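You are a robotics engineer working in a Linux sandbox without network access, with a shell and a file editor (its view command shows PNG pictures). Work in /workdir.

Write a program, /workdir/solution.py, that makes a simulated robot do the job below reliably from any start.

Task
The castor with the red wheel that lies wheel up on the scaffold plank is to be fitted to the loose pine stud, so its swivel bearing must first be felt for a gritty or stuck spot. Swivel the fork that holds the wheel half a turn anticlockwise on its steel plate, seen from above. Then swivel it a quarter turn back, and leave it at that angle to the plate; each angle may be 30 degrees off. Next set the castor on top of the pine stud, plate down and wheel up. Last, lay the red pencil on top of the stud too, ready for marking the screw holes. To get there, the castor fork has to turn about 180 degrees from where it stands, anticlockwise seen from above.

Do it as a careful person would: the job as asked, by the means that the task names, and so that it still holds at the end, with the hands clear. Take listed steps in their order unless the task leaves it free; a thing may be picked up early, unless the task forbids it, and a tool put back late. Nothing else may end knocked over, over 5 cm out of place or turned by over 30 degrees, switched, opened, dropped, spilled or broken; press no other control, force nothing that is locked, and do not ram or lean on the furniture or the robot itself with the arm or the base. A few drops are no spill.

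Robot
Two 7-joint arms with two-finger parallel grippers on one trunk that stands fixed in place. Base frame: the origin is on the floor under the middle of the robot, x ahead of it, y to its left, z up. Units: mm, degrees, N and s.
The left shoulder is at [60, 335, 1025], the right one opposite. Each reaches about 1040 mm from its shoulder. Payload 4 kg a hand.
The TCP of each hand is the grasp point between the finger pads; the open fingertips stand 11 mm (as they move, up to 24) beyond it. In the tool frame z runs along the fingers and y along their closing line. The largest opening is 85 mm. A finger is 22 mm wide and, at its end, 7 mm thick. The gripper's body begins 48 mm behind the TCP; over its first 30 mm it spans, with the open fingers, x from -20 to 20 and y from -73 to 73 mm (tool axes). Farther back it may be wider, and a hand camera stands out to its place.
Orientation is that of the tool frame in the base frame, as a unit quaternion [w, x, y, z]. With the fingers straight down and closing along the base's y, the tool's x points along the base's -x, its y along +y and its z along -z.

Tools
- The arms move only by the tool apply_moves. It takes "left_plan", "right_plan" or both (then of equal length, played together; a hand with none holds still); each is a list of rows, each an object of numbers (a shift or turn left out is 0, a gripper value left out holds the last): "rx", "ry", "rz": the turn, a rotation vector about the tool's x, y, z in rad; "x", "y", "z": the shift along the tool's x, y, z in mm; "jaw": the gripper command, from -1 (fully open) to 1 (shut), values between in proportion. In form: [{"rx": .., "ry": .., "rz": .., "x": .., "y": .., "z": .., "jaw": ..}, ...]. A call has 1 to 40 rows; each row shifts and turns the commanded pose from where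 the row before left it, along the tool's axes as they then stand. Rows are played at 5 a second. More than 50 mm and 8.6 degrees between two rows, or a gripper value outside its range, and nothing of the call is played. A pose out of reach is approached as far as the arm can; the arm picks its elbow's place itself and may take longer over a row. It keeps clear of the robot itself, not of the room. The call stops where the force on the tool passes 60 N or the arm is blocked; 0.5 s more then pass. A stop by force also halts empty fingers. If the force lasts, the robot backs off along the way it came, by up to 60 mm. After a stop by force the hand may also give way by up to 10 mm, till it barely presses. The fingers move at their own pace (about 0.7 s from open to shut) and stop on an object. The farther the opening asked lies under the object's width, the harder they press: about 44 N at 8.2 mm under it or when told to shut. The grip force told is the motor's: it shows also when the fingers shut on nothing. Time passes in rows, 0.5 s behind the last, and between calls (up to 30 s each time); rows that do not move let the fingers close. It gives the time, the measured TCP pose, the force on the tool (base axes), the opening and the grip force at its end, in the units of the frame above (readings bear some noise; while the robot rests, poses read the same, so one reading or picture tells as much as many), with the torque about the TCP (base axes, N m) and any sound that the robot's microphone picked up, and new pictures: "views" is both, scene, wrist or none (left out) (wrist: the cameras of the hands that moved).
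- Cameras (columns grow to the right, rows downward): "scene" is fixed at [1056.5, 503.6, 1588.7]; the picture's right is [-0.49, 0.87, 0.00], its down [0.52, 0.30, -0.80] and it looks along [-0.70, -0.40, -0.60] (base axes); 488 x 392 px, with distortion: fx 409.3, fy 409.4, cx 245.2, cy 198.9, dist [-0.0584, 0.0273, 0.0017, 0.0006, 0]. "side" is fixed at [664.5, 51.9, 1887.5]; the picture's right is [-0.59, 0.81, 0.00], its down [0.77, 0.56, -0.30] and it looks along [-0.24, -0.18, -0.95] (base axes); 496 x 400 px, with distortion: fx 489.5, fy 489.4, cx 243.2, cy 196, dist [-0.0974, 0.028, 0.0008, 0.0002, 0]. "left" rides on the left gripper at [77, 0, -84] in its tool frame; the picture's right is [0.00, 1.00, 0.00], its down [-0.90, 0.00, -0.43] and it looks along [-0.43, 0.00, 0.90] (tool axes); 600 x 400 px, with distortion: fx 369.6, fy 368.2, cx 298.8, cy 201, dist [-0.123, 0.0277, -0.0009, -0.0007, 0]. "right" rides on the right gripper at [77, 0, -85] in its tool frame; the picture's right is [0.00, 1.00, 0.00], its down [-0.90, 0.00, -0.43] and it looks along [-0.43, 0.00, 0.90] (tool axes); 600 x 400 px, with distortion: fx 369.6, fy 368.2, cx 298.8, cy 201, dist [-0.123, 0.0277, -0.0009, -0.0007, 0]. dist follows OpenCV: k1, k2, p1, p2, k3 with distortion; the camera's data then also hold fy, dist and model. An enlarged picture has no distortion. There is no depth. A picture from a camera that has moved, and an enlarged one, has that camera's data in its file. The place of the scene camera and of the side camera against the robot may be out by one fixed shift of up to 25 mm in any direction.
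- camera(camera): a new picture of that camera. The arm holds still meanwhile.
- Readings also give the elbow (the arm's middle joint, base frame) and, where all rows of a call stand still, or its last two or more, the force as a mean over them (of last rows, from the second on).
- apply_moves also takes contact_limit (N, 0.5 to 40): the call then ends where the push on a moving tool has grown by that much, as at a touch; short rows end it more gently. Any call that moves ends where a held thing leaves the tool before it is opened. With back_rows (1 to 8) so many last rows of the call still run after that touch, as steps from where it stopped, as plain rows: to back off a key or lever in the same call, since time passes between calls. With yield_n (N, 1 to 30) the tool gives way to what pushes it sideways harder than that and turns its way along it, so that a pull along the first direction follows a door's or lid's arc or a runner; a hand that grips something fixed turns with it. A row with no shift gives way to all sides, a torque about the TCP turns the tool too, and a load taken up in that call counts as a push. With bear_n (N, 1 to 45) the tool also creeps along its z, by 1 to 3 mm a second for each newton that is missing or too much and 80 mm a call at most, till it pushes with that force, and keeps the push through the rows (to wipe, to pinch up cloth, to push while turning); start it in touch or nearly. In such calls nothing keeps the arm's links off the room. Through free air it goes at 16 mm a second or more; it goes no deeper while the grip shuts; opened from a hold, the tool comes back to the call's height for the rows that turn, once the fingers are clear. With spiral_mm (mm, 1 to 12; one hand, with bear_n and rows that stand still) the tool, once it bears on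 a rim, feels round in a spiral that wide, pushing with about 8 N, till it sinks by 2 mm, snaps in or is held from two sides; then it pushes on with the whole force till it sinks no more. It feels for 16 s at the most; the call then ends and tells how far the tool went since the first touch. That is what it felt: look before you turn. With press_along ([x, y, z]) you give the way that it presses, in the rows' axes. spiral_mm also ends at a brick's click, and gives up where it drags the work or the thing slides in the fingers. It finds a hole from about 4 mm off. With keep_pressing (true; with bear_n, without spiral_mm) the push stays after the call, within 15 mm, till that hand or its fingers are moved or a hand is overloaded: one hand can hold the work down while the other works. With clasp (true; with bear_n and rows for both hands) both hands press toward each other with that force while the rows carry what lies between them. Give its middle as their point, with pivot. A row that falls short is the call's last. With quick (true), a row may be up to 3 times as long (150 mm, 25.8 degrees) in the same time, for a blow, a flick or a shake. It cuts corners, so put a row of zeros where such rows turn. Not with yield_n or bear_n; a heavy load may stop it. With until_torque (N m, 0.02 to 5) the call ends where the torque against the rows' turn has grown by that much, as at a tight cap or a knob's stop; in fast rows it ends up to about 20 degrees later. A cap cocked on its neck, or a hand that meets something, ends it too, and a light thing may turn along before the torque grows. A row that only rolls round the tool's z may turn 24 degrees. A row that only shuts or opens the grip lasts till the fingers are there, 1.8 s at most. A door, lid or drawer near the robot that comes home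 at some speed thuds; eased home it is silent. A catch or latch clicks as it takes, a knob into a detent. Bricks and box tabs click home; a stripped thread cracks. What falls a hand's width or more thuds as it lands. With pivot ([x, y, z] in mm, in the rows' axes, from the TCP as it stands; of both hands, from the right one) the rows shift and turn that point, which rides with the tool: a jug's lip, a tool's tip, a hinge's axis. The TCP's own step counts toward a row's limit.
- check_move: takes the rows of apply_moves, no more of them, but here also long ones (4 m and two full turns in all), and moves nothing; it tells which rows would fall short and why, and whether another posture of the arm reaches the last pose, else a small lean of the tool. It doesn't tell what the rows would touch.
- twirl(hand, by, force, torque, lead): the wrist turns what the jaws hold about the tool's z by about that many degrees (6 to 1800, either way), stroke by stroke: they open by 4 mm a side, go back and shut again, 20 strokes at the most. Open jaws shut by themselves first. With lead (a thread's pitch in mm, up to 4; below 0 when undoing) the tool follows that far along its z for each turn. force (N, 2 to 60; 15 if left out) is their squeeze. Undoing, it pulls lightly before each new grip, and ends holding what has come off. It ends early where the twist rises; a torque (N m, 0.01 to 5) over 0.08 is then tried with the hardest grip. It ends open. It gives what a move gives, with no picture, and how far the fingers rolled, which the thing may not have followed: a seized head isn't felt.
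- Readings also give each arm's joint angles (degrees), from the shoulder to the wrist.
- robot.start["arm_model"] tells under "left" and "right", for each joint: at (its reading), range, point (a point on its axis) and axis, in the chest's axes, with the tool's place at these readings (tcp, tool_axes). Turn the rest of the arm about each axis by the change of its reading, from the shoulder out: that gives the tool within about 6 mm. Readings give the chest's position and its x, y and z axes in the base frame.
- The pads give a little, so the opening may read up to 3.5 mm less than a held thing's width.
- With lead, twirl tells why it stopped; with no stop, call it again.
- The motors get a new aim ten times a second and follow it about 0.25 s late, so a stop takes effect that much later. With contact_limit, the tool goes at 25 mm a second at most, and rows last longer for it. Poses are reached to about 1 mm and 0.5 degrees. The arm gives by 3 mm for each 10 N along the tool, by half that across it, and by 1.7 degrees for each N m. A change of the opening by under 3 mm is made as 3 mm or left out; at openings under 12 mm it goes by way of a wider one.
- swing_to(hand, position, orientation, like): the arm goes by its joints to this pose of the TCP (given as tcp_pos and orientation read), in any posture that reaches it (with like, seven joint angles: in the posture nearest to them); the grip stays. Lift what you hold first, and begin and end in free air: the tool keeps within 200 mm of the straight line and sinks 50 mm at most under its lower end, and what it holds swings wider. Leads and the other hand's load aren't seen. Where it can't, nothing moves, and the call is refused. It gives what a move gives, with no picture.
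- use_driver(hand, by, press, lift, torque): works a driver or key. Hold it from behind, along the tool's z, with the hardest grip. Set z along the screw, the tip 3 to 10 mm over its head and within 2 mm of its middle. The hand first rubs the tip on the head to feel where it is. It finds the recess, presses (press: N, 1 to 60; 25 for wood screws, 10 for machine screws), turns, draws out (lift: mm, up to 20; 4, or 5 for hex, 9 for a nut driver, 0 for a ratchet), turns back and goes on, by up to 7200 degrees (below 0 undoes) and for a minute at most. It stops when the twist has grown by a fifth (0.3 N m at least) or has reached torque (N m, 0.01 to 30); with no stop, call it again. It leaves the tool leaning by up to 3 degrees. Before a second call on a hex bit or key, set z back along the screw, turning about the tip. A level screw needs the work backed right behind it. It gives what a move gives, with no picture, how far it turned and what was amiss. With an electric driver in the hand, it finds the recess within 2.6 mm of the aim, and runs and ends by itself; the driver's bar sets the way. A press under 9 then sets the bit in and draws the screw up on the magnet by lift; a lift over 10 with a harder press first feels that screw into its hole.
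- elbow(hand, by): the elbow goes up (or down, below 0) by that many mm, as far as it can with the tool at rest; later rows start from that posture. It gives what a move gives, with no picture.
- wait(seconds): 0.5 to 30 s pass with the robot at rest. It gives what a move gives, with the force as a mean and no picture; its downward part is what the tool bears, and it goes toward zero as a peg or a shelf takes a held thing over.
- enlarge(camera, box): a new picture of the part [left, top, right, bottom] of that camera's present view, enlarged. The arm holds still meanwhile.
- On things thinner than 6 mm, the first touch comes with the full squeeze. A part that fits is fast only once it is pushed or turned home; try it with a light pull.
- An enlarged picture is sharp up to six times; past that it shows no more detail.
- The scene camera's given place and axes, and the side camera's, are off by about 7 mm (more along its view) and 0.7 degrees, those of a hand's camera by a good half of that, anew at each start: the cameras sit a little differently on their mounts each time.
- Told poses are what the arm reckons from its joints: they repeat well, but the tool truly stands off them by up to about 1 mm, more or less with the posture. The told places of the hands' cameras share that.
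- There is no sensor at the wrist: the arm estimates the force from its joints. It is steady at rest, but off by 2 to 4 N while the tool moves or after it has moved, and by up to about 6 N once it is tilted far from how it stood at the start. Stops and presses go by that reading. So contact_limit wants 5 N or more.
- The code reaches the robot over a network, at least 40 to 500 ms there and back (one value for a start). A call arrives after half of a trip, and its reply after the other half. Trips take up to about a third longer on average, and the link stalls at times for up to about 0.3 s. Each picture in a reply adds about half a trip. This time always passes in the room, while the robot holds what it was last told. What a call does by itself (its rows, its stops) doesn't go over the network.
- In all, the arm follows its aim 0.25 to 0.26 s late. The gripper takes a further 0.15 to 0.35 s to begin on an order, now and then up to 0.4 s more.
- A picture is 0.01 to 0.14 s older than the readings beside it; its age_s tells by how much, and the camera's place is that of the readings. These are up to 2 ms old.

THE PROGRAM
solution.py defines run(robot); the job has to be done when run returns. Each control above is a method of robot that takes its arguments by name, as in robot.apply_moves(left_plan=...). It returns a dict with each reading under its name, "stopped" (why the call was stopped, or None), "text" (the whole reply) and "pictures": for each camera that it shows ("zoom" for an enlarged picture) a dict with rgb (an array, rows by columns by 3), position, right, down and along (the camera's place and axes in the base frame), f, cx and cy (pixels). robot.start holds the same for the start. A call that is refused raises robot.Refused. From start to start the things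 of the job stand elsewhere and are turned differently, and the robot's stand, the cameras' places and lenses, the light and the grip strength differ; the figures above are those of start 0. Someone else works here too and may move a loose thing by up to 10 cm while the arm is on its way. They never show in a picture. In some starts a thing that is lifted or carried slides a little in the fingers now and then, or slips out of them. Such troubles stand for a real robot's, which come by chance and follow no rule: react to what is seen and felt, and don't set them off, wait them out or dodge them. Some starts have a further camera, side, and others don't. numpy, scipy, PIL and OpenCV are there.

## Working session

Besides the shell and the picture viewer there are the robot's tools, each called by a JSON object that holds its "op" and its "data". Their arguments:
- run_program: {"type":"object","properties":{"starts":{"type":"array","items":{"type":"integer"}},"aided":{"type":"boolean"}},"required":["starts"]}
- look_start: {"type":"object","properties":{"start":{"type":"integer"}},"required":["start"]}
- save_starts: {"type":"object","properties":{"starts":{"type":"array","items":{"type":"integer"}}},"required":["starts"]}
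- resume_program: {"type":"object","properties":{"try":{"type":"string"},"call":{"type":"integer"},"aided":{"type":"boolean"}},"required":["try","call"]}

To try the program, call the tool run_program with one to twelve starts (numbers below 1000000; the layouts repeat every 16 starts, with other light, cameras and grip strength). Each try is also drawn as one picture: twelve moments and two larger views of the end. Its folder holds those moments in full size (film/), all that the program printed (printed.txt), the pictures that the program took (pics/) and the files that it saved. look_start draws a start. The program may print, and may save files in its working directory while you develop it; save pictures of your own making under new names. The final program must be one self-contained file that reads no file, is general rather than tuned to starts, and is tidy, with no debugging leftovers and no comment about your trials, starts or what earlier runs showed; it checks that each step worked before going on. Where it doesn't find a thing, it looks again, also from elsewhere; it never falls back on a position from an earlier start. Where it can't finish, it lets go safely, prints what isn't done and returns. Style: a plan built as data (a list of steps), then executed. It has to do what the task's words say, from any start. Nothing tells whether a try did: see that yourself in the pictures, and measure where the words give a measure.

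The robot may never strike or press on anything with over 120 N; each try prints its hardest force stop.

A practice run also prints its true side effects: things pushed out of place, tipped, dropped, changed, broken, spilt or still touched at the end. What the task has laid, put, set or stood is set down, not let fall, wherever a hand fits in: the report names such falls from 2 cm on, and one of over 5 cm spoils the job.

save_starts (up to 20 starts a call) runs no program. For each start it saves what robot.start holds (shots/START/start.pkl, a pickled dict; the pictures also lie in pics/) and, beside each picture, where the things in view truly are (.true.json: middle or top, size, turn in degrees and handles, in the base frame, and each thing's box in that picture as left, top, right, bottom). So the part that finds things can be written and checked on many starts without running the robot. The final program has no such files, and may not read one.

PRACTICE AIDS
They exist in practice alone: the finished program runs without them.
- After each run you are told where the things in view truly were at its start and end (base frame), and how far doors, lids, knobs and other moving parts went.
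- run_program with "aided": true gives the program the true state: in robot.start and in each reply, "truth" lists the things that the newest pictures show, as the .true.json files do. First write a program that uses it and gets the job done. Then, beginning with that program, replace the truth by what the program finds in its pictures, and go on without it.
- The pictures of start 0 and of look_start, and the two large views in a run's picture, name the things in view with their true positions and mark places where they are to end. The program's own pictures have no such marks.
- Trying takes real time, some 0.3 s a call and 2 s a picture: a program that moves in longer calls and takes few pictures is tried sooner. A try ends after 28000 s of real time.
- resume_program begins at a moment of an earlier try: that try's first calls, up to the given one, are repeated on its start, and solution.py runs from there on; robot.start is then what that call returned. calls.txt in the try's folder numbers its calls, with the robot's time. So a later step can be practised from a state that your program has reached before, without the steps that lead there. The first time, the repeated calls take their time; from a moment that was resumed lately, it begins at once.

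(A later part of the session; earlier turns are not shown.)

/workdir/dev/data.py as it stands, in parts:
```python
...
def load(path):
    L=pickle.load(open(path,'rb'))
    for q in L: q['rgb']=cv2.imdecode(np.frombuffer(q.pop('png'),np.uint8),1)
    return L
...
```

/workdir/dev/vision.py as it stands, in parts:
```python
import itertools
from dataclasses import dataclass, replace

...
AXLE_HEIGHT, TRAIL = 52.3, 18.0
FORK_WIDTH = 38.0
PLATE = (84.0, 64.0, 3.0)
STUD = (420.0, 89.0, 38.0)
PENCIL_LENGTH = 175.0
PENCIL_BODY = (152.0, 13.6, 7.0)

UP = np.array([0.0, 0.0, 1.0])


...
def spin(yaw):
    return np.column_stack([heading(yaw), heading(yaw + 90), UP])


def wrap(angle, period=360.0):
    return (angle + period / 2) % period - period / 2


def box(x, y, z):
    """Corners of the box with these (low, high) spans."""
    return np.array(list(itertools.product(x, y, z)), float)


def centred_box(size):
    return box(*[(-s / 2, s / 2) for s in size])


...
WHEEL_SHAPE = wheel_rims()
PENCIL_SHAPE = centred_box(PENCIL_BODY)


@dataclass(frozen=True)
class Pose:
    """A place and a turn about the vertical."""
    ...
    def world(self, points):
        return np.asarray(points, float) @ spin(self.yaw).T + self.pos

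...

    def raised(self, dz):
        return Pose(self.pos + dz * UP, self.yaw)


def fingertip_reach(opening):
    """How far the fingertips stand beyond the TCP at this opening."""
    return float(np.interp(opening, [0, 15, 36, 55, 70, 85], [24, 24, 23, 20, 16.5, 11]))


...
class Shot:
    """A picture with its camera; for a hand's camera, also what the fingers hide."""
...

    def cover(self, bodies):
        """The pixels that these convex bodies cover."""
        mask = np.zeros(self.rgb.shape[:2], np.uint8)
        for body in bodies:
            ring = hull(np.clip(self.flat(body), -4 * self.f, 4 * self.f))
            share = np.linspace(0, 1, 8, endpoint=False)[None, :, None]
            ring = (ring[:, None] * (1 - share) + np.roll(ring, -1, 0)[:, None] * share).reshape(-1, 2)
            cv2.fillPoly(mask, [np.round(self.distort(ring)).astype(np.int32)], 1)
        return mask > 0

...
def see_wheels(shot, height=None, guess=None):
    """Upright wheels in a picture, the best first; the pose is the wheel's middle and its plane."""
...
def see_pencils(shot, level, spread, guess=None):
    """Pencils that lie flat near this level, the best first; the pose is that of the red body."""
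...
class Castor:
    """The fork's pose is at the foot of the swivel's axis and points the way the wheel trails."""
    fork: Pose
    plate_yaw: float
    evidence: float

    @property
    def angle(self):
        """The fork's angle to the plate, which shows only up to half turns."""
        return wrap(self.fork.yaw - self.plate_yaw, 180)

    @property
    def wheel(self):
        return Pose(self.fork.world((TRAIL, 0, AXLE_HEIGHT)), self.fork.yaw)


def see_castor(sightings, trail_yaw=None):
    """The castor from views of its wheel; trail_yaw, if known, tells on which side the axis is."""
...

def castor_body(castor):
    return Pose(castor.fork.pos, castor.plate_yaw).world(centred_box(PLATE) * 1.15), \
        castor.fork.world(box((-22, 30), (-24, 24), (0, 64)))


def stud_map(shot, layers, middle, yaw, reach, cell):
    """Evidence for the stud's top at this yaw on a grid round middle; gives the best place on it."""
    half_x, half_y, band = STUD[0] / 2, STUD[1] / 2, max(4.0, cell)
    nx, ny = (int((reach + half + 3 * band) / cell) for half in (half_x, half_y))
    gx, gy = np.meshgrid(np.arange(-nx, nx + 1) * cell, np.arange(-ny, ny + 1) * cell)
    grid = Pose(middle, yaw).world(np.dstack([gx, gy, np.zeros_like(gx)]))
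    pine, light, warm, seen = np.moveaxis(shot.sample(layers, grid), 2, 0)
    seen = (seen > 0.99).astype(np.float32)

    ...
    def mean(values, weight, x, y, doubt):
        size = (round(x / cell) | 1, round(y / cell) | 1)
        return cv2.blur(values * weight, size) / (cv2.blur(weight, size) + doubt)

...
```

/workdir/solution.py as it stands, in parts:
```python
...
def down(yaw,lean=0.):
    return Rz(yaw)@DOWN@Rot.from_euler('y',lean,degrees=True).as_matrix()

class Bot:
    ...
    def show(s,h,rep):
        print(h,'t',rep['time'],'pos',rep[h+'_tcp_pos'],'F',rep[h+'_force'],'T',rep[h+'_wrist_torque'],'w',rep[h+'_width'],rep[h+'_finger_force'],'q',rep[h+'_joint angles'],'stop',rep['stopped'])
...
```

```bash
cd /workdir/dev; python3 - <<'E'
s=open('vision.py').read()
s=s.replace('''    def raised(self, dz):
        return Pose(self.pos + dz * UP, self.yaw)
''','''    def at(self, z):
        return Pose(np.append(self.pos[:2], z), self.yaw)

    def toward(self, other, share):
        return Pose(self.pos + share * (other.pos - self.pos), self.yaw + share * (other.yaw - self.yaw))
''')
s=s.replace('''def box(x, y, z):''','''def apart(a, b):
    """The level distance between two places."""
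    return float(np.hypot(*(a - b)[:2]))


def box(x, y, z):''')
s=s.replace('''    def cover(self, bodies):''','''    def onto(self, point, z):
        """Where the line of sight through a point meets this level."""
        return self.origin + (point - self.origin) * (z - self.origin[2]) / (point[2] - self.origin[2])

    def cover(self, bodies):''')
s=s.replace('''    @property
    def angle(self):''','''    @property
    def pos(self):
        return self.fork.pos

    @property
    def angle(self):''')
s=s.replace('''        return Pose(self.fork.world((TRAIL, 0, AXLE_HEIGHT)), self.fork.yaw)

''','''        return wheel_of(self.fork)

    @property
    def bodies(self):
        """Convex bodies that hold the plate, the fork and the wheel."""
        return [Pose(self.pos, self.plate_yaw).world(centred_box(PLATE) * 1.15),
                self.fork.world(box((-22, 30), (-24, 24), (0, 64))), self.wheel.world(WHEEL_SHAPE)]


def wheel_of(fork):
    return Pose(fork.world((TRAIL, 0, AXLE_HEIGHT)), fork.yaw)

''')
a=s.index('def castor_body'); b=s.index('def stud_map')
s=s[:a]+s[b:]
s=s.replace('from dataclasses import dataclass, replace','from collections import Counter\nfrom dataclasses import dataclass\nfrom functools import partial\nfrom typing import Callable')
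open('vision.py','w').write(s)
E
cat > job.py <<'E'


# ---------------------------------------------------------------- the arms

class Setback(Exception):
    """A step didn't work out; it may be tried again."""


class Arm:
    """An arm that works with its fingers straight down; its yaws count the wrist's whole turns."""

    def __init__(self, robot, side):
        self.robot, self.side, self.reply = robot, side, robot.start
        self.sign = 1 if side == "left" else -1
        self.shoulder = SHOULDER * [1, self.sign, 1]
        self.camera_shift = np.zeros(3)
        self.loaded = False

    def reading(self, name):
        return self.reply[f"{self.side}_{name}"]

    @property
    def axes(self):
        return Rotation.from_quat(np.roll(self.reading("orientation"), -1)).as_matrix()

    @property
    def pose(self):
        pos = np.array(self.reading("tcp_pos"), float)
        rough = self.middle_yaw(pos) - self.sign * self.reading("joint angles")[6]
        x, y, _ = -self.axes[:, 0]
        return Pose(pos, rough + wrap(np.degrees(np.arctan2(y, x)) - rough))

    def middle_yaw(self, pos):
        """The yaw at which the wrist stands in the middle of its range."""
        x, y, _ = pos - self.shoulder
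        return 180 - 9 * self.sign + np.degrees(np.arctan2(y, x))

    def easy_yaw(self, pos, yaw, period):
        """Of the yaws that lie whole periods from this one, the one nearest that middle."""
        return self.middle_yaw(pos) + wrap(yaw - self.middle_yaw(pos), period)

    def overturn(self, pose):
        """By how many degrees a pose lies outside the range in which the wrist turns freely."""
        return max(0.0, abs(pose.yaw - self.middle_yaw(pose.pos)) - WRIST_SWING)

    def stretch(self, pos):
        """The share of its reach that the arm needs for this place."""
        return np.linalg.norm(pos + WRIST_HEIGHT * UP - self.shoulder) / WRIST_REACH

    def facing_ahead(self, pos):
        """The pose nearest this place that is in reach, the camera facing away from the trunk."""
        room = np.sqrt(max(WRIST_REACH ** 2 - (pos[2] + WRIST_HEIGHT - self.shoulder[2]) ** 2, 0))
        pull = max(0.0, 1 - room / apart(pos, self.shoulder))
        pos = pos + pull * (self.shoulder - pos) * [1, 1, 0]
        middle = self.middle_yaw(pos)
        return Pose(pos, np.clip(180 - 180 * self.sign, middle - WRIST_SWING, middle + WRIST_SWING))

    def play(self, rows, **options):
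        """Plays rows and gives the reason if they were stopped."""
        self.reply = self.robot.apply_moves(**{f"{self.side}_plan": rows}, **options)
        if self.loaded and (self.reading("width") < 3 or self.reading("finger_force") < 5):
            self.loaded = False
            raise Setback("what the hand held has slipped out")
        return self.reply["stopped"]

    def rows_to(self, goal, pace):
        start, axes = self.pose, self.axes
        tilt = Rotation.from_matrix((spin(start.yaw) @ FINGERS_DOWN).T @ axes).as_rotvec()
        turn = abs(goal.yaw - start.yaw) + np.degrees(np.linalg.norm(tilt))
        count = 1 + int(max(np.linalg.norm(goal.pos - start.pos) / pace, turn / 8))
        rows = []
        for share in np.arange(1, count + 1) / count:
            aim = (spin(start.toward(goal, share).yaw) @ FINGERS_DOWN
                   @ Rotation.from_rotvec((1 - share) * tilt).as_matrix())
            step = (*axes.T @ (goal.pos - start.pos) / count, *Rotation.from_matrix(axes.T @ aim).as_rotvec())
            rows.append(dict(zip(("x", "y", "z", "rx", "ry", "rz"), map(float, step))))
            axes = aim
        return rows

    def move(self, goal, pace=40.0, **options):
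        """Goes straight to a pose; with contact_limit, tells whether a touch ended the move."""
        for _ in range(2):
            rows = self.rows_to(goal, pace) + [REST]
            for first in range(0, len(rows), 40):
                stopped = self.play(rows[first:first + 40], **options)
                if stopped and "contact_limit" in options:
                    return True
                if stopped:
                    raise Setback(stopped)
            miss = np.linalg.norm(self.pose.pos - goal.pos)
            if miss < 2:
                break
        if miss > 25 or abs(self.pose.yaw - goal.yaw) > 8:
            raise Setback(f"the {self.side} hand can't get there")
        return False

    def reach_in(self, goal):
        """Goes slowly to a pose where nothing should touch the hand."""
        if self.move(goal, pace=5, contact_limit=8):
            raise Setback("something is in the way of the fingers")

    def feel_down(self, z):
        """Sinks till the hand or its load touches, and tells whether it did above this height."""
        return self.move(self.pose.at(z), pace=3, contact_limit=6)

    def bear(self, rows, force):
        """Plays rows while the hand presses down."""
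        stopped = self.play([REST] * 3 + rows, bear_n=force)
        if stopped:
            raise Setback(stopped)

    def twist(self, turn, force):
        if self.overturn(Pose(self.pose.pos, self.pose.yaw + turn)) > 35:
            raise Setback("the wrist is at the end of its range")
        count = 1 + int(abs(turn) / 8)
        self.bear([{"rz": float(-np.radians(turn) / count)}] * count, force)

    def open(self, opening):
        self.loaded = False
        self.play([{"jaw": float(1 - 2 * min(opening, FULL_OPENING) / FULL_OPENING)}])

    def grip(self, name, least, most):
        self.play([{"jaw": 1.0}])
        self.loaded = self.reading("width") > 3
        if not least < self.reading("width") < most:
            raise Setback(f"the fingers didn't close on the {name}")

    def shot_of(self, picture):
        position = np.array(picture["position"]) + spin(self.pose.yaw) @ self.camera_shift
        return Shot({**picture, "position": position}, (self.pose.pos, self.axes, self.reading("width")))

    def look(self):
        return self.shot_of(self.robot.camera(camera=self.side)["pictures"][self.side])

    def align_camera(self, places, yaws, true_z):
        """Corrects the camera's place on the hand, so that these sightings of one point agree."""
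        seen = np.array([complex(x, y) for x, y, _ in places])
        basis = np.column_stack([np.ones(len(seen)), -np.exp(1j * np.radians(yaws))])
        solution = np.linalg.lstsq(basis, seen, rcond=None)[0]
        if np.abs(basis @ solution - seen).max() > 3:
            raise Setback("the castor has moved")
        self.camera_shift += (solution[1].real, solution[1].imag, true_z - np.mean(places, axis=0)[2])


def hand_room(hand, opening, points, pencil_at=None):
    """The least gap between points of the room and a hand, with a pencil if its place in it is given."""
    tips, links, knuckles = opening / 2 + 11, opening / 2 + 28, opening / 4 + 52
    parts = [((-12, -tips, -24), (12, tips, 15)), ((-18, -links, 15), (18, links, 48)),
             ((-20, -knuckles, 48), (20, knuckles, 95)), ((-40, -45, 78), (40, 45, 300)),
             ((-102, -30, 62), (-40, 30, 300))]
    if pencil_at is not None:
        half = (PENCIL_LENGTH - PENCIL_BODY[0] / 2, PENCIL_BODY[1] / 2, PENCIL_BODY[2] / 2)
        parts.append((pencil_at - half, pencil_at + half))
    local = hand.local(points)
    return min(np.linalg.norm(local - np.clip(local, low, high), axis=1).min() for low, high in parts)


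def search(name, look, near, shifts, tolerance):
    """Aims look at near, then beside it, till it finds the thing close to where it is aimed."""
    for x, y in shifts:
        aim = near + (x, y, 0)
        for _ in range(3):
            found = look(aim)
            if found is None:
                break
            if apart(found.pos, aim) < tolerance:
                return found
            aim = found.pos
    raise Setback(f"the {name} is nowhere in sight")


# ---------------------------------------------------------------- the job

class Job:
    """What is known of the things, and the actions and checks that the plan is made of."""

    def __init__(self, robot):
        self.arms = [Arm(robot, "left"), Arm(robot, "right")]
        self.hint = self.first_glimpse(robot.start["pictures"])
        self.arm = min(self.arms, key=lambda arm: arm.stretch(self.hint))
        self.level = self.hint[2]
        self.castor = self.stud = self.pencil = self.shot = None
        self.turned = 0.0
        self.furthest = None
        self.surveyed = self.level_felt = False

    @property
    def top(self):
        return self.level + STUD[2]

    def first_glimpse(self, pictures):
        """Where the castor seems to stand in the first pictures; else the ground in front of the hands."""
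        arms = {arm.side: arm for arm in self.arms}
        shots = [arms[name].shot_of(picture) if name in arms else Shot(picture) for name, picture in pictures.items()]
        hands = min(arm.pose.pos[2] for arm in self.arms)
        castors = [see_castor([sighting]) for shot in shots for sighting in see_wheels(shot)]
        castors = [castor for castor in castors if castor.evidence > 0 and castor.pos[0] > 0
                   and castor.pos[2] < hands and min(arm.stretch(castor.pos) for arm in self.arms) < 1.2]
        if castors:
            return max(castors, key=lambda castor: castor.evidence).pos
        return np.array([0.7 * WRIST_REACH, 0.0, hands - CLEAR_HEIGHT])

    # Getting about.

    def employ(self, *places):
        """Takes the arm that suits these places and puts the other one out of its way."""
        self.arm = min(self.arms, key=lambda arm: max(map(arm.stretch, places)) - 0.05 * (arm is self.arm))
        for arm in self.arms:
            if arm is not self.arm and arm.sign * arm.pose.pos[1] < PARK[1] - 30:
                self.travel(arm, arm.facing_ahead(np.array([PARK[0], arm.sign * PARK[1], self.level + OVERVIEW_HEIGHT])))
        return self.arm

    def rise(self, arm):
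        if arm.pose.pos[2] < self.level + CLEAR_HEIGHT - 30:
            arm.move(arm.pose.at(self.level + CLEAR_HEIGHT), pace=25)

    def travel(self, arm, goal):
        """Takes an empty, open hand over everything to a pose."""
        self.rise(arm)
        if arm.reading("width") < FULL_OPENING - 4:
            arm.open(FULL_OPENING)
        arm.move(goal)

    def release(self):
        self.arm.open(self.arm.reading("width") + 22)
        self.rise(self.arm)

    def let_go(self):
        """Sets down what the hand holds and takes the hand clear."""
        self.surveyed = False
        if self.arm.loaded:
            self.arm.feel_down(self.level + PENCIL_GRIP - 3)
        self.release()

    # Looking.

    def overview(self, aim):
        pos = np.array([max(aim[0] - OVERVIEW_BACK, PARK[0] - 60), aim[1], self.level + OVERVIEW_HEIGHT])
        arm = self.employ(pos)
        self.travel(arm, arm.facing_ahead(pos))
        self.shot = arm.look()
        return self.shot

    def look_for_castor(self, aim):
        castors = [see_castor([sighting]) for sighting in see_wheels(self.overview(aim))]
        return max((c for c in castors if c.evidence > PLATE_EVIDENCE), key=lambda c: c.evidence, default=None)

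    def look_for_stud(self, aim):
        return self.stud_in(self.overview(aim), aim, 320, range(-90, 90, 3))

    def look_for_pencil(self, aim):
        return self.pencil_in(self.overview(aim), aim)

    def stud_in(self, shot, near, reach, yaws):
        evidence, stud = see_stud(shot, np.append(near[:2], self.top), reach, yaws, self.castor.bodies)
        return Pose(stud.pos, wrap(stud.yaw, 180)) if evidence > STUD_EVIDENCE else None

    def pencil_in(self, shot, near, guess=None):
        """The pencil nearest a place, lying on the stud or on the plank."""
        wheel = shot.cover([self.castor.wheel.world(1.2 * WHEEL_SHAPE)])
        pencils = []
        for sighting in see_pencils(shot, self.level, 12, guess):
            if wheel[sighting.blob.area].mean() < 0.5:
                high, low = (shot.onto(sighting.pose.pos, z + PENCIL_BODY[2] / 2) for z in (self.top, self.level))
                pencils.append(Pose(high if self.over_stud(high, 0) else low, sighting.pose.yaw))
        return min(pencils, key=lambda pencil: apart(pencil.pos, near), default=None)

    def over_stud(self, points, margin):
        return bool(np.all(np.abs(self.stud.local(points)[..., :2]) < np.array(STUD[:2]) / 2 - margin))

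    def sight_wheel(self, fork, tolerance):
        """A close look at the wheel, which should stand as this fork holds it."""
        wheel, self.shot = wheel_of(fork), self.arm.look()
        for sighting in see_wheels(self.shot, guess=wheel):
            if apart(sighting.pose.pos, wheel.pos) < tolerance and abs(wrap(sighting.pose.yaw - wheel.yaw, 180)) < 15:
                return sighting
        raise Setback("the castor isn't where it was")

    def watch_castor(self, fork, tolerance, swivel=0.0):
        self.note_castor(see_castor([self.sight_wheel(fork, tolerance)], fork.yaw), swivel)

    def note_castor(self, castor, swivel=0.0):
        """Keeps count of the fork's turn on its plate, which should have changed by swivel."""
        if self.furthest is not None:
            self.turned += swivel + wrap(castor.angle - self.castor.angle - swivel, 180)
        self.castor = castor

    def survey(self):
        near = self.castor.pos if self.castor else self.hint
        self.note_castor(search("castor", self.look_for_castor, near, WIDE_SEARCH, 50))
        if not self.level_felt:
            self.level = self.castor.pos[2]
        self.stud = search("stud", self.look_for_stud, (self.stud or self.castor).pos, WIDE_SEARCH, 50)
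        self.pencil = self.pencil_in(self.shot, self.stud.pos)
        self.surveyed = True

    def feel_level(self):
        """Touches the stud lightly: the cameras tell heights too roughly for the flat pencil."""
        opening = 15
        tips = fingertip_reach(opening)
        above = self.stud.at(self.level + CLEAR_HEIGHT).pos
        arm = self.employ(above)
        self.travel(arm, arm.facing_ahead(above))
        arm.open(opening)
        arm.move(arm.pose.at(self.top + tips + 25))
        if not arm.feel_down(self.top + tips - 18) or arm.pose.pos[2] > self.top + tips + 18:
            raise Setback("the stud wasn't felt where it was seen")
        self.level, self.level_felt = arm.pose.pos[2] - tips - STUD[2], True
        self.rise(arm)

    # The castor.

    def footing(self):
        """The height of what the castor stands on."""
        return min((self.level, self.top), key=lambda z: abs(z - self.castor.pos[2]))

    def held_fork(self, turn):
        return Pose(self.arm.pose.pos - FORK_GRIP * UP, self.castor.fork.yaw + turn)

    def grip_fork(self, anticlockwise):
        """Looks at the castor from three sides, then takes its fork on the swivel's axis."""
        fork, foot = self.castor.fork, self.footing()
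        above = fork.at(foot + CASTOR_LOOK).pos
        arm = self.employ(above, self.stud.at(self.level + CLEAR_HEIGHT).pos)
        yaws = arm.easy_yaw(above, fork.yaw + 90, 180) + np.array([90, 0, -90]) * (1 if anticlockwise else -1)
        sightings = []
        for yaw in yaws:
            self.travel(arm, Pose(above, yaw))
            sightings.append(self.sight_wheel(fork, 30))
        arm.align_camera([sighting.pose.pos for sighting in sightings], yaws, foot + AXLE_HEIGHT)
        self.note_castor(see_castor(sightings))
        self.watch_castor(self.castor.fork, 15)
        fork = self.castor.fork
        grip = Pose(fork.pos, yaws[-1] + wrap(fork.yaw - yaws[-1], 180))
        arm.move(grip.at(foot + CASTOR_LOOK - 15))
        arm.open(FORK_WIDTH + 22)
        arm.reach_in(grip.at(foot + FORK_GRIP))
        self.sight_wheel(fork, 7)
        arm.grip("fork", FORK_WIDTH - 4, FORK_WIDTH + 4)

    def swivel(self, goal):
        """Turns the fork to this angle from where it first stood, pressing the plate down so that it stays."""
        if not self.arm.loaded:
            self.grip_fork(anticlockwise=goal > self.turned)
        self.furthest = self.furthest or 0.0
        force = 12.0
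        for _ in range(7):
            missing = goal - self.turned
            if abs(missing) < 7:
                break
            turn, before = missing / np.ceil(abs(missing) / 65), self.turned
            self.arm.twist(turn, force)
            self.watch_castor(self.held_fork(turn), 15, turn)
            self.furthest = max(self.furthest, self.turned)
            if abs(self.turned - before - turn) > 12:
                force = 25.0

    def half_turned(self):
        return (self.furthest or 0.0) > 180 - ANGLE_TOLERANCE

    def quarter_back(self):
        return self.half_turned() and abs(self.turned - 90) < ANGLE_TOLERANCE

    def castor_place(self):
        """Where along the stud the castor goes: in reach, with room for the pencil and far from where that lies."""
        def above(along):
            return self.stud.world((along, 0, CLEAR_HEIGHT - STUD[2]))

        def stretch(along):
            beside = above(along - np.sign(along) * SPACING)
            return max(1.0, self.arm.stretch(above(along)), min(arm.stretch(beside) for arm in self.arms))

        halves = sorted((60, -60), key=lambda along: -apart(above(along), self.pencil.pos) if self.pencil else 0)
        return min(halves + [-SPACING], key=stretch)

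    def hold_over_stud(self, aim):
        """Holds the castor over its place on a stud that lies at aim, and looks for the stud from there."""
        arm = self.arm
        self.stud = Pose(aim, self.stud.yaw)
        pos = self.stud.world((self.castor_place(), 0, 0))
        least = wrap(self.stud.yaw - self.castor.plate_yaw, 180)
        turn = min((least, least - np.sign(least) * 180), key=lambda t: arm.overturn(Pose(pos, arm.pose.yaw + t)))
        arm.move(Pose(pos, arm.pose.yaw + turn).at(self.top + CARRY_GAP + FORK_GRIP), pace=30)
        self.watch_castor(self.held_fork(turn), 20)
        stud = self.stud_in(self.shot, aim, 130, self.stud.yaw + np.arange(-45, 46, 3))
        self.stud = stud or self.stud
        return stud

    def set_castor(self):
        if not self.arm.loaded:
            self.grip_fork(anticlockwise=False)
        arm = self.arm
        arm.move(arm.pose.at(self.top + CARRY_GAP + FORK_GRIP), pace=15)
        search("stud", self.hold_over_stud, self.stud.pos, CLOSE_SEARCH, 20)
        along, _, height = self.stud.local(arm.pose.pos)
        arm.move(Pose(self.stud.world((along, 0, height)), arm.pose.yaw))
        if not arm.feel_down(self.top + FORK_GRIP - 6):
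            raise Setback("the stud isn't under the castor")
        self.release()
        self.survey()

    def castor_set(self):
        if self.stud is None or self.footing() != self.top:
            return False
        along, across, _ = np.abs(self.stud.local(self.castor.pos))
        return across < 18 and 35 < along < (STUD[0] - PLATE[0]) / 2

    # The pencil.

    def pencil_place(self):
        along = self.stud.local(self.castor.pos)[0]
        along = np.clip(along - np.sign(along) * SPACING, -115, 115)
        return self.stud.world((along, 0, PENCIL_BODY[2] / 2))

    def hand_at_place(self, grip):
        """The pose of the hand that puts the pencil, taken with this grip, on its place along the stud."""
        yaw = grip.yaw + wrap(self.stud.yaw - grip.yaw, 180)
        return Pose(Pose(self.pencil_place(), yaw).world(-grip.local(self.pencil.pos)), yaw)

    def choose_pencil_grip(self):
        """The grip with the most room round the hand: (room, pose, opening)."""
        arm, castor = self.arm, np.vstack(self.castor.bodies)
        beside = np.vstack([castor, self.stud.world(STUD_EDGES)]) if self.pencil.pos[2] < self.top else castor
        options = []
        for opening, along, flip in itertools.product((44, 28), range(-60, 61, 15), (0, 180)):
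            pos = self.pencil.world((along, 0, PENCIL_GRIP - PENCIL_BODY[2] / 2))
            grip = Pose(pos, arm.easy_yaw(pos, self.pencil.yaw + flip, 360))
            place = self.hand_at_place(grip)
            room = min(hand_room(grip, opening, beside), hand_room(place, opening, castor))
            effort = 0.3 * (arm.overturn(grip) + arm.overturn(place)) + 0.003 * abs(grip.yaw - arm.pose.yaw)
            options.append((min(room, 15) + 0.25 * opening - 0.06 * abs(along) - effort, room, grip, opening))
        return max(options, key=lambda option: (option[1] > LEAST_ROOM, option[0]))[1:]

    def watch_pencil(self, along, across):
        """Checks that the pencil still lies within these distances of where it was."""
        pencil = self.pencil_in(self.arm.look(), self.pencil.pos, self.pencil)
        if (pencil is None or np.any(np.abs(self.pencil.local(pencil.pos)[:2]) > (along, across))
                or abs(wrap(pencil.yaw - self.pencil.yaw, 180)) > 10):
            raise Setback("the pencil isn't where it was")
        return pencil

    def draw_pencil_out(self):
        """With the fingertips on it, draws the pencil away from the stud's side."""
        arm = self.arm
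        along, across, _ = self.stud.local(self.pencil.pos)
        side = np.sign(across)
        along += 15 * np.sign(along - self.stud.local(self.castor.pos)[0])
        pos = self.stud.world((along, side * max(abs(across), STUD[1] / 2 + 16), 0))
        press = Pose(pos, arm.easy_yaw(pos, self.stud.yaw - 90 * side, 360))
        self.travel(arm, press.at(self.level + CLEAR_HEIGHT))
        arm.open(0)
        arm.feel_down(self.level + fingertip_reach(0))
        arm.bear([{"x": 5.0}] * 10, 6)
        self.rise(arm)

    def grip_pencil(self):
        """Takes the pencil, looking again on the way down, and gives the pose of the grip."""
        clear = self.level + CLEAR_HEIGHT
        arm = self.employ(self.pencil.at(clear).pos, np.append(self.pencil_place()[:2], clear))
        self.travel(arm, self.choose_pencil_grip()[1].at(clear))
        self.pencil = self.watch_pencil(35, 25)
        room, grip, opening = self.choose_pencil_grip()
        if room < LEAST_ROOM:
            self.draw_pencil_out()
            raise Setback("the pencil lay too close to the stud")
        arm.move(grip.at(clear))
        arm.open(opening)
        arm.reach_in(grip.at(grip.pos[2] + 30))
        self.watch_pencil(25, opening / 2 - 8)
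        arm.reach_in(grip)
        self.watch_pencil(30, opening / 2 - 5)
        arm.grip("pencil", 4, PENCIL_BODY[1] + 5)
        return grip

    def way_round_castor(self, start, end, pencil_at):
        """The most direct way on which the hand and the pencil keep clear of the castor."""
        def via(along, across, yaw):
            return Pose(self.stud.world((along, across, height)), yaw)

        def room(way):
            poses = [a.toward(b, share) for a, b in zip([start] + way, way) for share in np.linspace(0, 1, 20)]
            return min(25, *(hand_room(pose, PENCIL_BODY[1], castor, pencil_at) for pose in poses))

        castor = np.vstack(self.castor.bodies)
        (x0, y0, height), (x1, _, _) = self.stud.local([start.pos, end.pos])
        wide = np.copysign(max(abs(y0), 180), y0)
        return max(([end], [via(x1, y0, end.yaw), end], [via(x0, wide, start.yaw), via(x1, wide, end.yaw), end]),
                   key=lambda way: round(room(way)))

    def lay_pencil(self):
        self.pencil = search("pencil", self.look_for_pencil, (self.pencil or self.stud).pos, WIDE_SEARCH, 50)
        if self.pencil_laid():
            return
        grip = self.grip_pencil()
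        arm, place = self.arm, self.hand_at_place(grip)
        height = place.pos[2] + CARRY_GAP
        arm.move(grip.at(height), pace=15)
        for pose in self.way_round_castor(grip.at(height), place.at(height), grip.local(self.pencil.pos)):
            arm.move(pose, pace=30)
        if not arm.feel_down(place.pos[2] - 6):
            raise Setback("the stud isn't under the pencil")
        self.release()
        self.survey()

    def pencil_laid(self):
        if self.pencil is None:
            return False
        ends = self.pencil.world([(side * PENCIL_BODY[0] / 2, 0, 0) for side in (-1, 1)])
        return self.pencil.pos[2] > self.top and self.over_stud(ends, 7)

    # The end.

    def hands_clear(self):
        return all(not arm.loaded and arm.pose.pos[2] > self.level + CLEAR_HEIGHT - 30 for arm in self.arms)


# ---------------------------------------------------------------- the plan

@dataclass(frozen=True)
class Step:
    name: str
    action: Callable
    check: Callable
    tries: int = 5


PLAN = [
    Step("find the castor and the stud", Job.survey, lambda job: job.surveyed, tries=2),
    Step("feel the height of the stud", Job.feel_level, lambda job: job.level_felt),
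    Step("swivel the fork half a turn anticlockwise", partial(Job.swivel, goal=180), Job.half_turned),
    Step("swivel the fork a quarter turn back", partial(Job.swivel, goal=90), Job.quarter_back),
    Step("set the castor on the stud", Job.set_castor, Job.castor_set),
    Step("lay the pencil on the stud", Job.lay_pencil, Job.pencil_laid, tries=7),
    Step("take the hands clear", Job.let_go, Job.hands_clear),
]


def run(robot):
    """Always does the first step whose check fails, so a step that has come undone is done again."""
    job, failures = Job(robot), Counter()

    def attempt(name, action, check=lambda _: True):
        try:
            action(job)
            if not check(job):
                raise Setback("its check failed")
        except (Setback, robot.Refused) as trouble:
            print(f"Trying to {name}: {trouble}")
            return False
        return True

    def left_to_do():
        return [step for step in PLAN if not step.check(job)]

    for _ in range(MOST_STEPS):
        step = next(iter(left_to_do()), None)
        if step is None or failures[step] == step.tries:
            break
        if not attempt(step.name, step.action, step.check):
            failures[step] += 1
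            attempt("let go", Job.let_go)
    undone = [step.name for step in left_to_do()]
    if not job.hands_clear():
        attempt("let go", Job.let_go)
    print("Not done: " + "; ".join(undone) if undone else "Done.")
E
python3 - <<'E'
s=open('/workdir/dev/vision.py').read()
s=s.replace('''UP = np.array([0.0, 0.0, 1.0])
''','''# The robot, in mm and degrees.
SHOULDER = np.array([60.0, 335.0, 1025.0])
WRIST_HEIGHT, WRIST_REACH, WRIST_SWING = 310.0, 715.0, 165.0
FULL_OPENING = 85.0
FINGERS_DOWN = np.diag([-1.0, 1.0, -1.0])
REST = {"x": 0.0}
PARK = (350.0, 430.0)

# Heights of the TCP over the plank, or over what the thing rests on.
OVERVIEW_HEIGHT, CLEAR_HEIGHT, CASTOR_LOOK = 270.0, 160.0, 135.0
FORK_GRIP, PENCIL_GRIP = 50.0, 25.5

OVERVIEW_BACK = 150.0  # from the hand to what it looks at from above
CARRY_GAP = 14.0  # between a carried thing and the stud's top
SPACING = 150.0  # between the middles of the castor and the pencil on the stud
LEAST_ROOM = 2.0  # beside a finger that goes down
ANGLE_TOLERANCE = 15.0
PLATE_EVIDENCE, STUD_EVIDENCE = 8.0, 0.9
WIDE_SEARCH = ((0, 0), (0, -180), (0, 180), (130, 0), (-100, 0), (0, -400), (0, 400))
CLOSE_SEARCH = ((0, 0), (0, -70), (0, 70))
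MOST_STEPS = 50

UP = np.array([0.0, 0.0, 1.0])
''')
s=s.replace('''PENCIL_SHAPE = centred_box(PENCIL_BODY)
''','''PENCIL_SHAPE = centred_box(PENCIL_BODY)
STUD_EDGES = np.vstack([np.linspace(a, b, 60) for a, b in itertools.combinations(
    box((-STUD[0] / 2, STUD[0] / 2), (-STUD[1] / 2, STUD[1] / 2), (0,)), 2)])
''')
s='"""Swivels a castor\'s fork on its plate, then puts the castor and a pencil on a pine stud."""\n\n'+s
open('/workdir/dev/vision.py','w').write(s)
E
cat > debug.py <<'E'


import pickle, sys
_LOG = []
def _t(*a):
    with open('trace.txt', 'a') as f:
        f.write(' '.join(str(x) for x in a) + '\n')
def _r(v):
    return None if v is None else [round(float(x), 1) for x in v]
def _caller():
    f, names = sys._getframe(2), []
    while f and f.f_code.co_name not in ('attempt', 'run'):
        if not f.f_code.co_name.startswith(('_', '<')): names.append(f.f_code.co_name)
        f = f.f_back
    return '/'.join(names[::-1])
_play = Arm.play
def _play2(self, rows, **o):
    try:
        return _play(self, rows, **o)
    finally:
        r = self.reply
        _t(r['time'], self.side[0], _caller(), len(rows), 'P', _r(self.pose.pos), round(self.pose.yaw, 1), 'F', _r(self.reading('force')),
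           'w', self.reading('width'), self.reading('finger_force'), 'q7', self.reading('joint angles')[6], (r['stopped'] or '')[-60:], r.get('sound', r.get('sounds', '')))
Arm.play = _play2
def _look(self):
    rep = self.robot.camera(camera=self.side)
    p = rep['pictures'][self.side]
    q = {k: v for k, v in p.items() if k != 'rgb'}
    q.update(png=cv2.imencode('.png', p['rgb'])[1].tobytes(), cam=self.side, tag=_caller(), time=rep['time'], shift=self.camera_shift.copy(),
             truth={x['name']: x for x in rep.get('truth') or []}, **{k: rep[self.side + '_' + k] for k in ('tcp_pos', 'orientation', 'width')})
    with open('log.pkl', 'ab') as f:
        pickle.dump(q, f)
    _LOG.append(1)
    _t('   pic', len(_LOG) - 1, q['tag'], {k[:10]: (_r(v.get('pivot', v['centre'])), v.get('now', v.get('yaw'))) for k, v in q['truth'].items() if k in ('castor fork', 'pine stud', 'carpenter pencil')} or '')
    return self.shot_of(p)
Arm.look = _look
def _wrap(cls, name, show):
    old = getattr(cls, name)
    def _new(self, *a, **k):
        out = old(self, *a, **k)
        _t('     ', name, show(self, out))
        return out
    setattr(cls, name, _new)
_p = lambda p: None if p is None else (_r(p.pos), round(float(p.yaw), 1))
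_wrap(Job, 'note_castor', lambda j, o: (_p(j.castor.fork), j.castor.plate_yaw, 'ev', round(j.castor.evidence), 'turned', round(float(j.turned), 1)))
_wrap(Job, 'pencil_in', lambda j, o: _p(o))
_wrap(Job, 'first_glimpse', lambda j, o: _r(o))
_wrap(Job, 'feel_level', lambda j, o: j.level)
_wrap(Job, 'choose_pencil_grip', lambda j, o: (round(float(o[0])), _p(o[1]), o[2]))
_wrap(Job, 'way_round_castor', lambda j, o: len(o))
_wrap(Arm, 'align_camera', lambda a, o: _r(a.camera_shift))
_see_stud = see_stud
def see_stud(*a):
    e, p = _see_stud(*a); _t('      see_stud', round(e, 2), _p(p)); return e, p
import builtins
def print(*a):
    builtins.print(*a); _t('!!', *a)
E
cat > build.py <<'E'
import sys
parts=['vision.py','job.py']+sys.argv[1:]
open('/workdir/solution.py','w').write(''.join(open('/workdir/dev/'+p).read() for p in parts))
E
python3 build.py debug.py; cd ..; python3 -c "
import solution,pickle
class R: pass
for s in range(16):
    r=R(); r.start=pickle.load(open(f'shots/{s}/start.pkl','rb')); j=solution.Job(r); print(s,j.hint.round(),j.arm.side,[round(a.pose.yaw) for a in j.arms])
"; rm -f trace.txt
```

```text
0 [517. -26. 790.] right [360, 360]
1 [514. 130. 858.] left [0, 360]
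2 [520. 132. 861.] left [0, 360]
3 [522.  79. 856.] left [0, 360]
4 [521.  77. 865.] left [0, 360]
5 [521.  79. 856.] left [0, 360]
6 [522.  75. 828.] left [0, 360]
7 [522.  89. 848.] left [0, 360]
8 [524. 125. 846.] left [0, 360]
9 [522.  80. 856.] left [0, 360]
10 [519. 125. 850.] left [0, 360]
11 [511.  63. 834.] left [0, 360]
12 [521.  81. 857.] left [0, 360]
13 [533.  71. 856.] left [0, 360]
14 [519.  82. 858.] left [0, 360]
15 [511.  82. 849.] left [0, 360]
```

{"op": "run_program", "data": {"starts": [0,2], "aided": true}}

```text
start 0: the program crashed; ended at 3 s after 2 calls; force stops 0; side effects: none; picture: runs/007_start0/film.png
truly, at the start (base frame, mm): castor fork middle [514.0, -20.0, 886.0], turned to -0.0 degrees (shut 0.0, open 360.0); swivel castor middle [520.0, -20.0, 864.0], turned 180.0 degrees; pine stud middle [530.0, -180.0, 879.0], turned -178.0 degrees; carpenter pencil middle [497.0, -320.0, 864.0], turned 180.0 degrees; casing piece middle [550.0, 580.0, 868.0], turned -177.0 degrees; castor wheel middle [502.0, -20.0, 912.0], turned to -0.0 degrees (shut 0.0, open 360.0)
truly, at the end (base frame, mm): castor fork middle [514.0, -20.0, 886.0], turned to -0.0 degrees (shut 0.0, open 360.0); swivel castor middle [520.0, -20.0, 864.0], turned 180.0 degrees; pine stud middle [530.0, -180.0, 879.0], turned -178.0 degrees; carpenter pencil middle [497.0, -320.0, 864.0], turned 180.0 degrees; castor wheel middle [502.0, -20.0, 912.0], turned to -0.0 degrees (shut 0.0, open 360.0); casing piece middle [550.0, 580.0, 868.0], turned -177.0 degrees
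truly, parts that move: castor fork turns from 0 (shut) to 360 (open) degrees: -0 at the start, -0 to -0 on the way, -0 at the end; castor wheel turns from 0 (shut) to 360 (open) degrees: -0 at the start, -0 to -0 on the way, -0 at the end
Traceback (most recent call last):
  File "solution.py", line 987, in run
    if not attempt(step.name, step.action, step.check):
           ~~~~~~~^^^^^^^^^^^^^^^^^^^^^^^^^^^^^^^^^^^^
  File "solution.py", line 972, in attempt
    action(job)
    ~~~~~~^^^^^
  File "solution.py", line 718, in survey
    self.note_castor(search("castor", self.look_for_castor, near, WIDE_SEARCH, 50))
                     ~~~~~~^^^^^^^^^^^^^^^^^^^^^^^^^^^^^^^^^^^^^^^^^^^^^^^^^^^^^^^
  File "solution.py", line 591, in search
    found = look(aim)
  File "solution.py", line 673, in look_for_castor
    castors = [see_castor([sighting]) for sighting in see_wheels(self.overview(aim))]
                                                                 ~~~~~~~~~~~~~^^^^^
  File "solution.py", line 669, in overview
    self.shot = arm.look()
                ~~~~~~~~^^
  File "solution.py", line 1022, in _look
    q.update(png=cv2.imencode('.png', p['rgb'])[1].tobytes(), cam=self.side, tag=_caller(), time=rep['time'], shift=self.camera_shift.copy(),
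                                                                                                 ~~~^^^^^^^^
KeyError: 'time'

start 2: the program crashed; ended at 5 s after 3 calls; force stops 0; side effects: none; picture: runs/007_start2/film.png
truly, at the start (base frame, mm): castor fork middle [514.0, 130.0, 886.0], turned to -0.0 degrees (shut 0.0, open 360.0); swivel castor middle [520.0, 130.0, 864.0], turned -180.0 degrees; pine stud middle [530.0, -30.0, 879.0], turned -178.0 degrees; carpenter pencil middle [605.0, -168.0, 864.0], turned -177.0 degrees; castor wheel middle [502.0, 130.0, 912.0], turned to -0.0 degrees (shut 0.0, open 360.0); impact driver middle [517.0, -575.0, 891.0], turned -80.0 degrees
truly, at the end (base frame, mm): castor fork middle [514.0, 130.0, 886.0], turned to -0.0 degrees (shut 0.0, open 360.0); swivel castor middle [520.0, 130.0, 864.0], turned -180.0 degrees; pine stud middle [530.0, -30.0, 879.0], turned -178.0 degrees; carpenter pencil middle [605.0, -168.0, 864.0], turned -177.0 degrees; castor wheel middle [502.0, 130.0, 912.0], turned to -0.0 degrees (shut 0.0, open 360.0); impact driver middle [517.0, -575.0, 891.0], turned -80.0 degrees; impact driver direction switch middle [495.0, -579.0, 887.0], slid to -0.0 (shut 0.0, open 7.0); impact driver trigger middle [517.0, -596.0, 891.0], slid to -0.0 (shut 0.0, open 8.0); battery pack middle [626.0, -545.0, 896.0], turned -80.0 degrees
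truly, parts that move: castor fork turns from 0 (shut) to 360 (open) degrees: -0 at the start, -0 to -0 on the way, -0 at the end; castor wheel turns from 0 (shut) to 360 (open) degrees: -0 at the start, -0 to -0 on the way, -0 at the end; impact driver direction switch slides from 0 (shut) to 7 (open) mm: -0 at the start, -0 to -0 on the way, -0 at the end; impact driver trigger slides from 0 (shut) to 8 (open) mm: -0 at the start, -0 to -0 on the way, -0 at the end
Traceback (most recent call last):
  File "solution.py", line 987, in run
    if not attempt(step.name, step.action, step.check):
           ~~~~~~~^^^^^^^^^^^^^^^^^^^^^^^^^^^^^^^^^^^^
  File "solution.py", line 972, in attempt
    action(job)
    ~~~~~~^^^^^
  File "solution.py", line 718, in survey
    self.note_castor(search("castor", self.look_for_castor, near, WIDE_SEARCH, 50))
                     ~~~~~~^^^^^^^^^^^^^^^^^^^^^^^^^^^^^^^^^^^^^^^^^^^^^^^^^^^^^^^
  File "solution.py", line 591, in search
    found = look(aim)
  File "solution.py", line 673, in look_for_castor
    castors = [see_castor([sighting]) for sighting in see_wheels(self.overview(aim))]
                                                                 ~~~~~~~~~~~~~^^^^^
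  File "solution.py", line 669, in overview
    self.shot = arm.look()
                ~~~~~~~~^^
  File "solution.py", line 1022, in _look
    q.update(png=cv2.imencode('.png', p['rgb'])[1].tobytes(), cam=self.side, tag=_caller(), time=rep['time'], shift=self.camera_shift.copy(),
                                                                                                 ~~~^^^^^^^^
KeyError: 'time'
```

```bash
cd /workdir/dev; sed -i "s/time=rep\['time'\]/time=self.reply['time']/; s/rep\[self.side + '_' + k\]/self.reply[self.side + '_' + k]/" debug.py; python3 build.py debug.py; wc -l vision.py job.py
```

```text
  428 vision.py
  565 job.py
  993 total
```

{"op": "run_program", "data": {"starts": [0,2], "aided": true}}

```text
start 0: the program ran to its end; ended at 105 s after 68 calls; force stops 0; side effects: none; picture: runs/008_start0/film.png
truly, at the start (base frame, mm): castor fork middle [514.0, -20.0, 886.0], turned to -0.0 degrees (shut 0.0, open 360.0); swivel castor middle [520.0, -20.0, 864.0], turned 180.0 degrees; pine stud middle [530.0, -180.0, 879.0], turned -178.0 degrees; carpenter pencil middle [497.0, -320.0, 864.0], turned 180.0 degrees; casing piece middle [550.0, 580.0, 868.0], turned -177.0 degrees; castor wheel middle [502.0, -20.0, 912.0], turned to -0.0 degrees (shut 0.0, open 360.0)
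truly, at the end (base frame, mm): castor fork middle [590.0, -181.0, 925.0], turned to 93.8 degrees (shut 0.0, open 360.0); swivel castor middle [589.0, -175.0, 903.0], turned -180.0 degrees; pine stud middle [530.0, -180.0, 879.0], turned -178.0 degrees; carpenter pencil middle [431.0, -181.0, 901.0], turned -178.0 degrees; casing piece middle [550.0, 580.0, 868.0], turned -177.0 degrees; castor wheel middle [590.0, -193.0, 951.0], turned to 0.1 degrees (shut 0.0, open 360.0)
truly, parts that move: castor fork turns from 0 (shut) to 360 (open) degrees: -0 at the start, -0 to 179.5 on the way, 93.8 at the end; castor wheel turns from 0 (shut) to 360 (open) degrees: -0 at the start, -0 to 0.2 on the way, 0.1 at the end; impact driver trigger slides from 0 (shut) to 8 (open) mm: -0 at the start, -0 to -0 on the way, -0 at the end
Done.

start 2: the program ran to its end; ended at 111 s after 71 calls; force stops 0; side effects: none; picture: runs/008_start2/film.png
truly, at the start (base frame, mm): castor fork middle [514.0, 130.0, 886.0], turned to -0.0 degrees (shut 0.0, open 360.0); swivel castor middle [520.0, 130.0, 864.0], turned -180.0 degrees; pine stud middle [530.0, -30.0, 879.0], turned -178.0 degrees; carpenter pencil middle [605.0, -168.0, 864.0], turned -177.0 degrees; castor wheel middle [502.0, 130.0, 912.0], turned to -0.0 degrees (shut 0.0, open 360.0); impact driver middle [517.0, -575.0, 891.0], turned -80.0 degrees
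truly, at the end (base frame, mm): castor fork middle [467.0, -41.0, 925.0], turned to 90.2 degrees (shut 0.0, open 360.0); swivel castor middle [466.0, -34.0, 903.0], turned -178.0 degrees; pine stud middle [530.0, -30.0, 879.0], turned -178.0 degrees; carpenter pencil middle [609.0, -27.0, 901.0], turned -177.0 degrees; castor wheel middle [467.0, -52.0, 951.0], turned to -0.1 degrees (shut 0.0, open 360.0); casing piece middle [550.0, 730.0, 868.0], turned -177.0 degrees
truly, parts that move: castor fork turns from 0 (shut) to 360 (open) degrees: -0 at the start, -0 to 180.7 on the way, 90.2 at the end; castor wheel turns from 0 (shut) to 360 (open) degrees: -0 at the start, -0.1 to 0.1 on the way, -0.1 at the end
Done.
```

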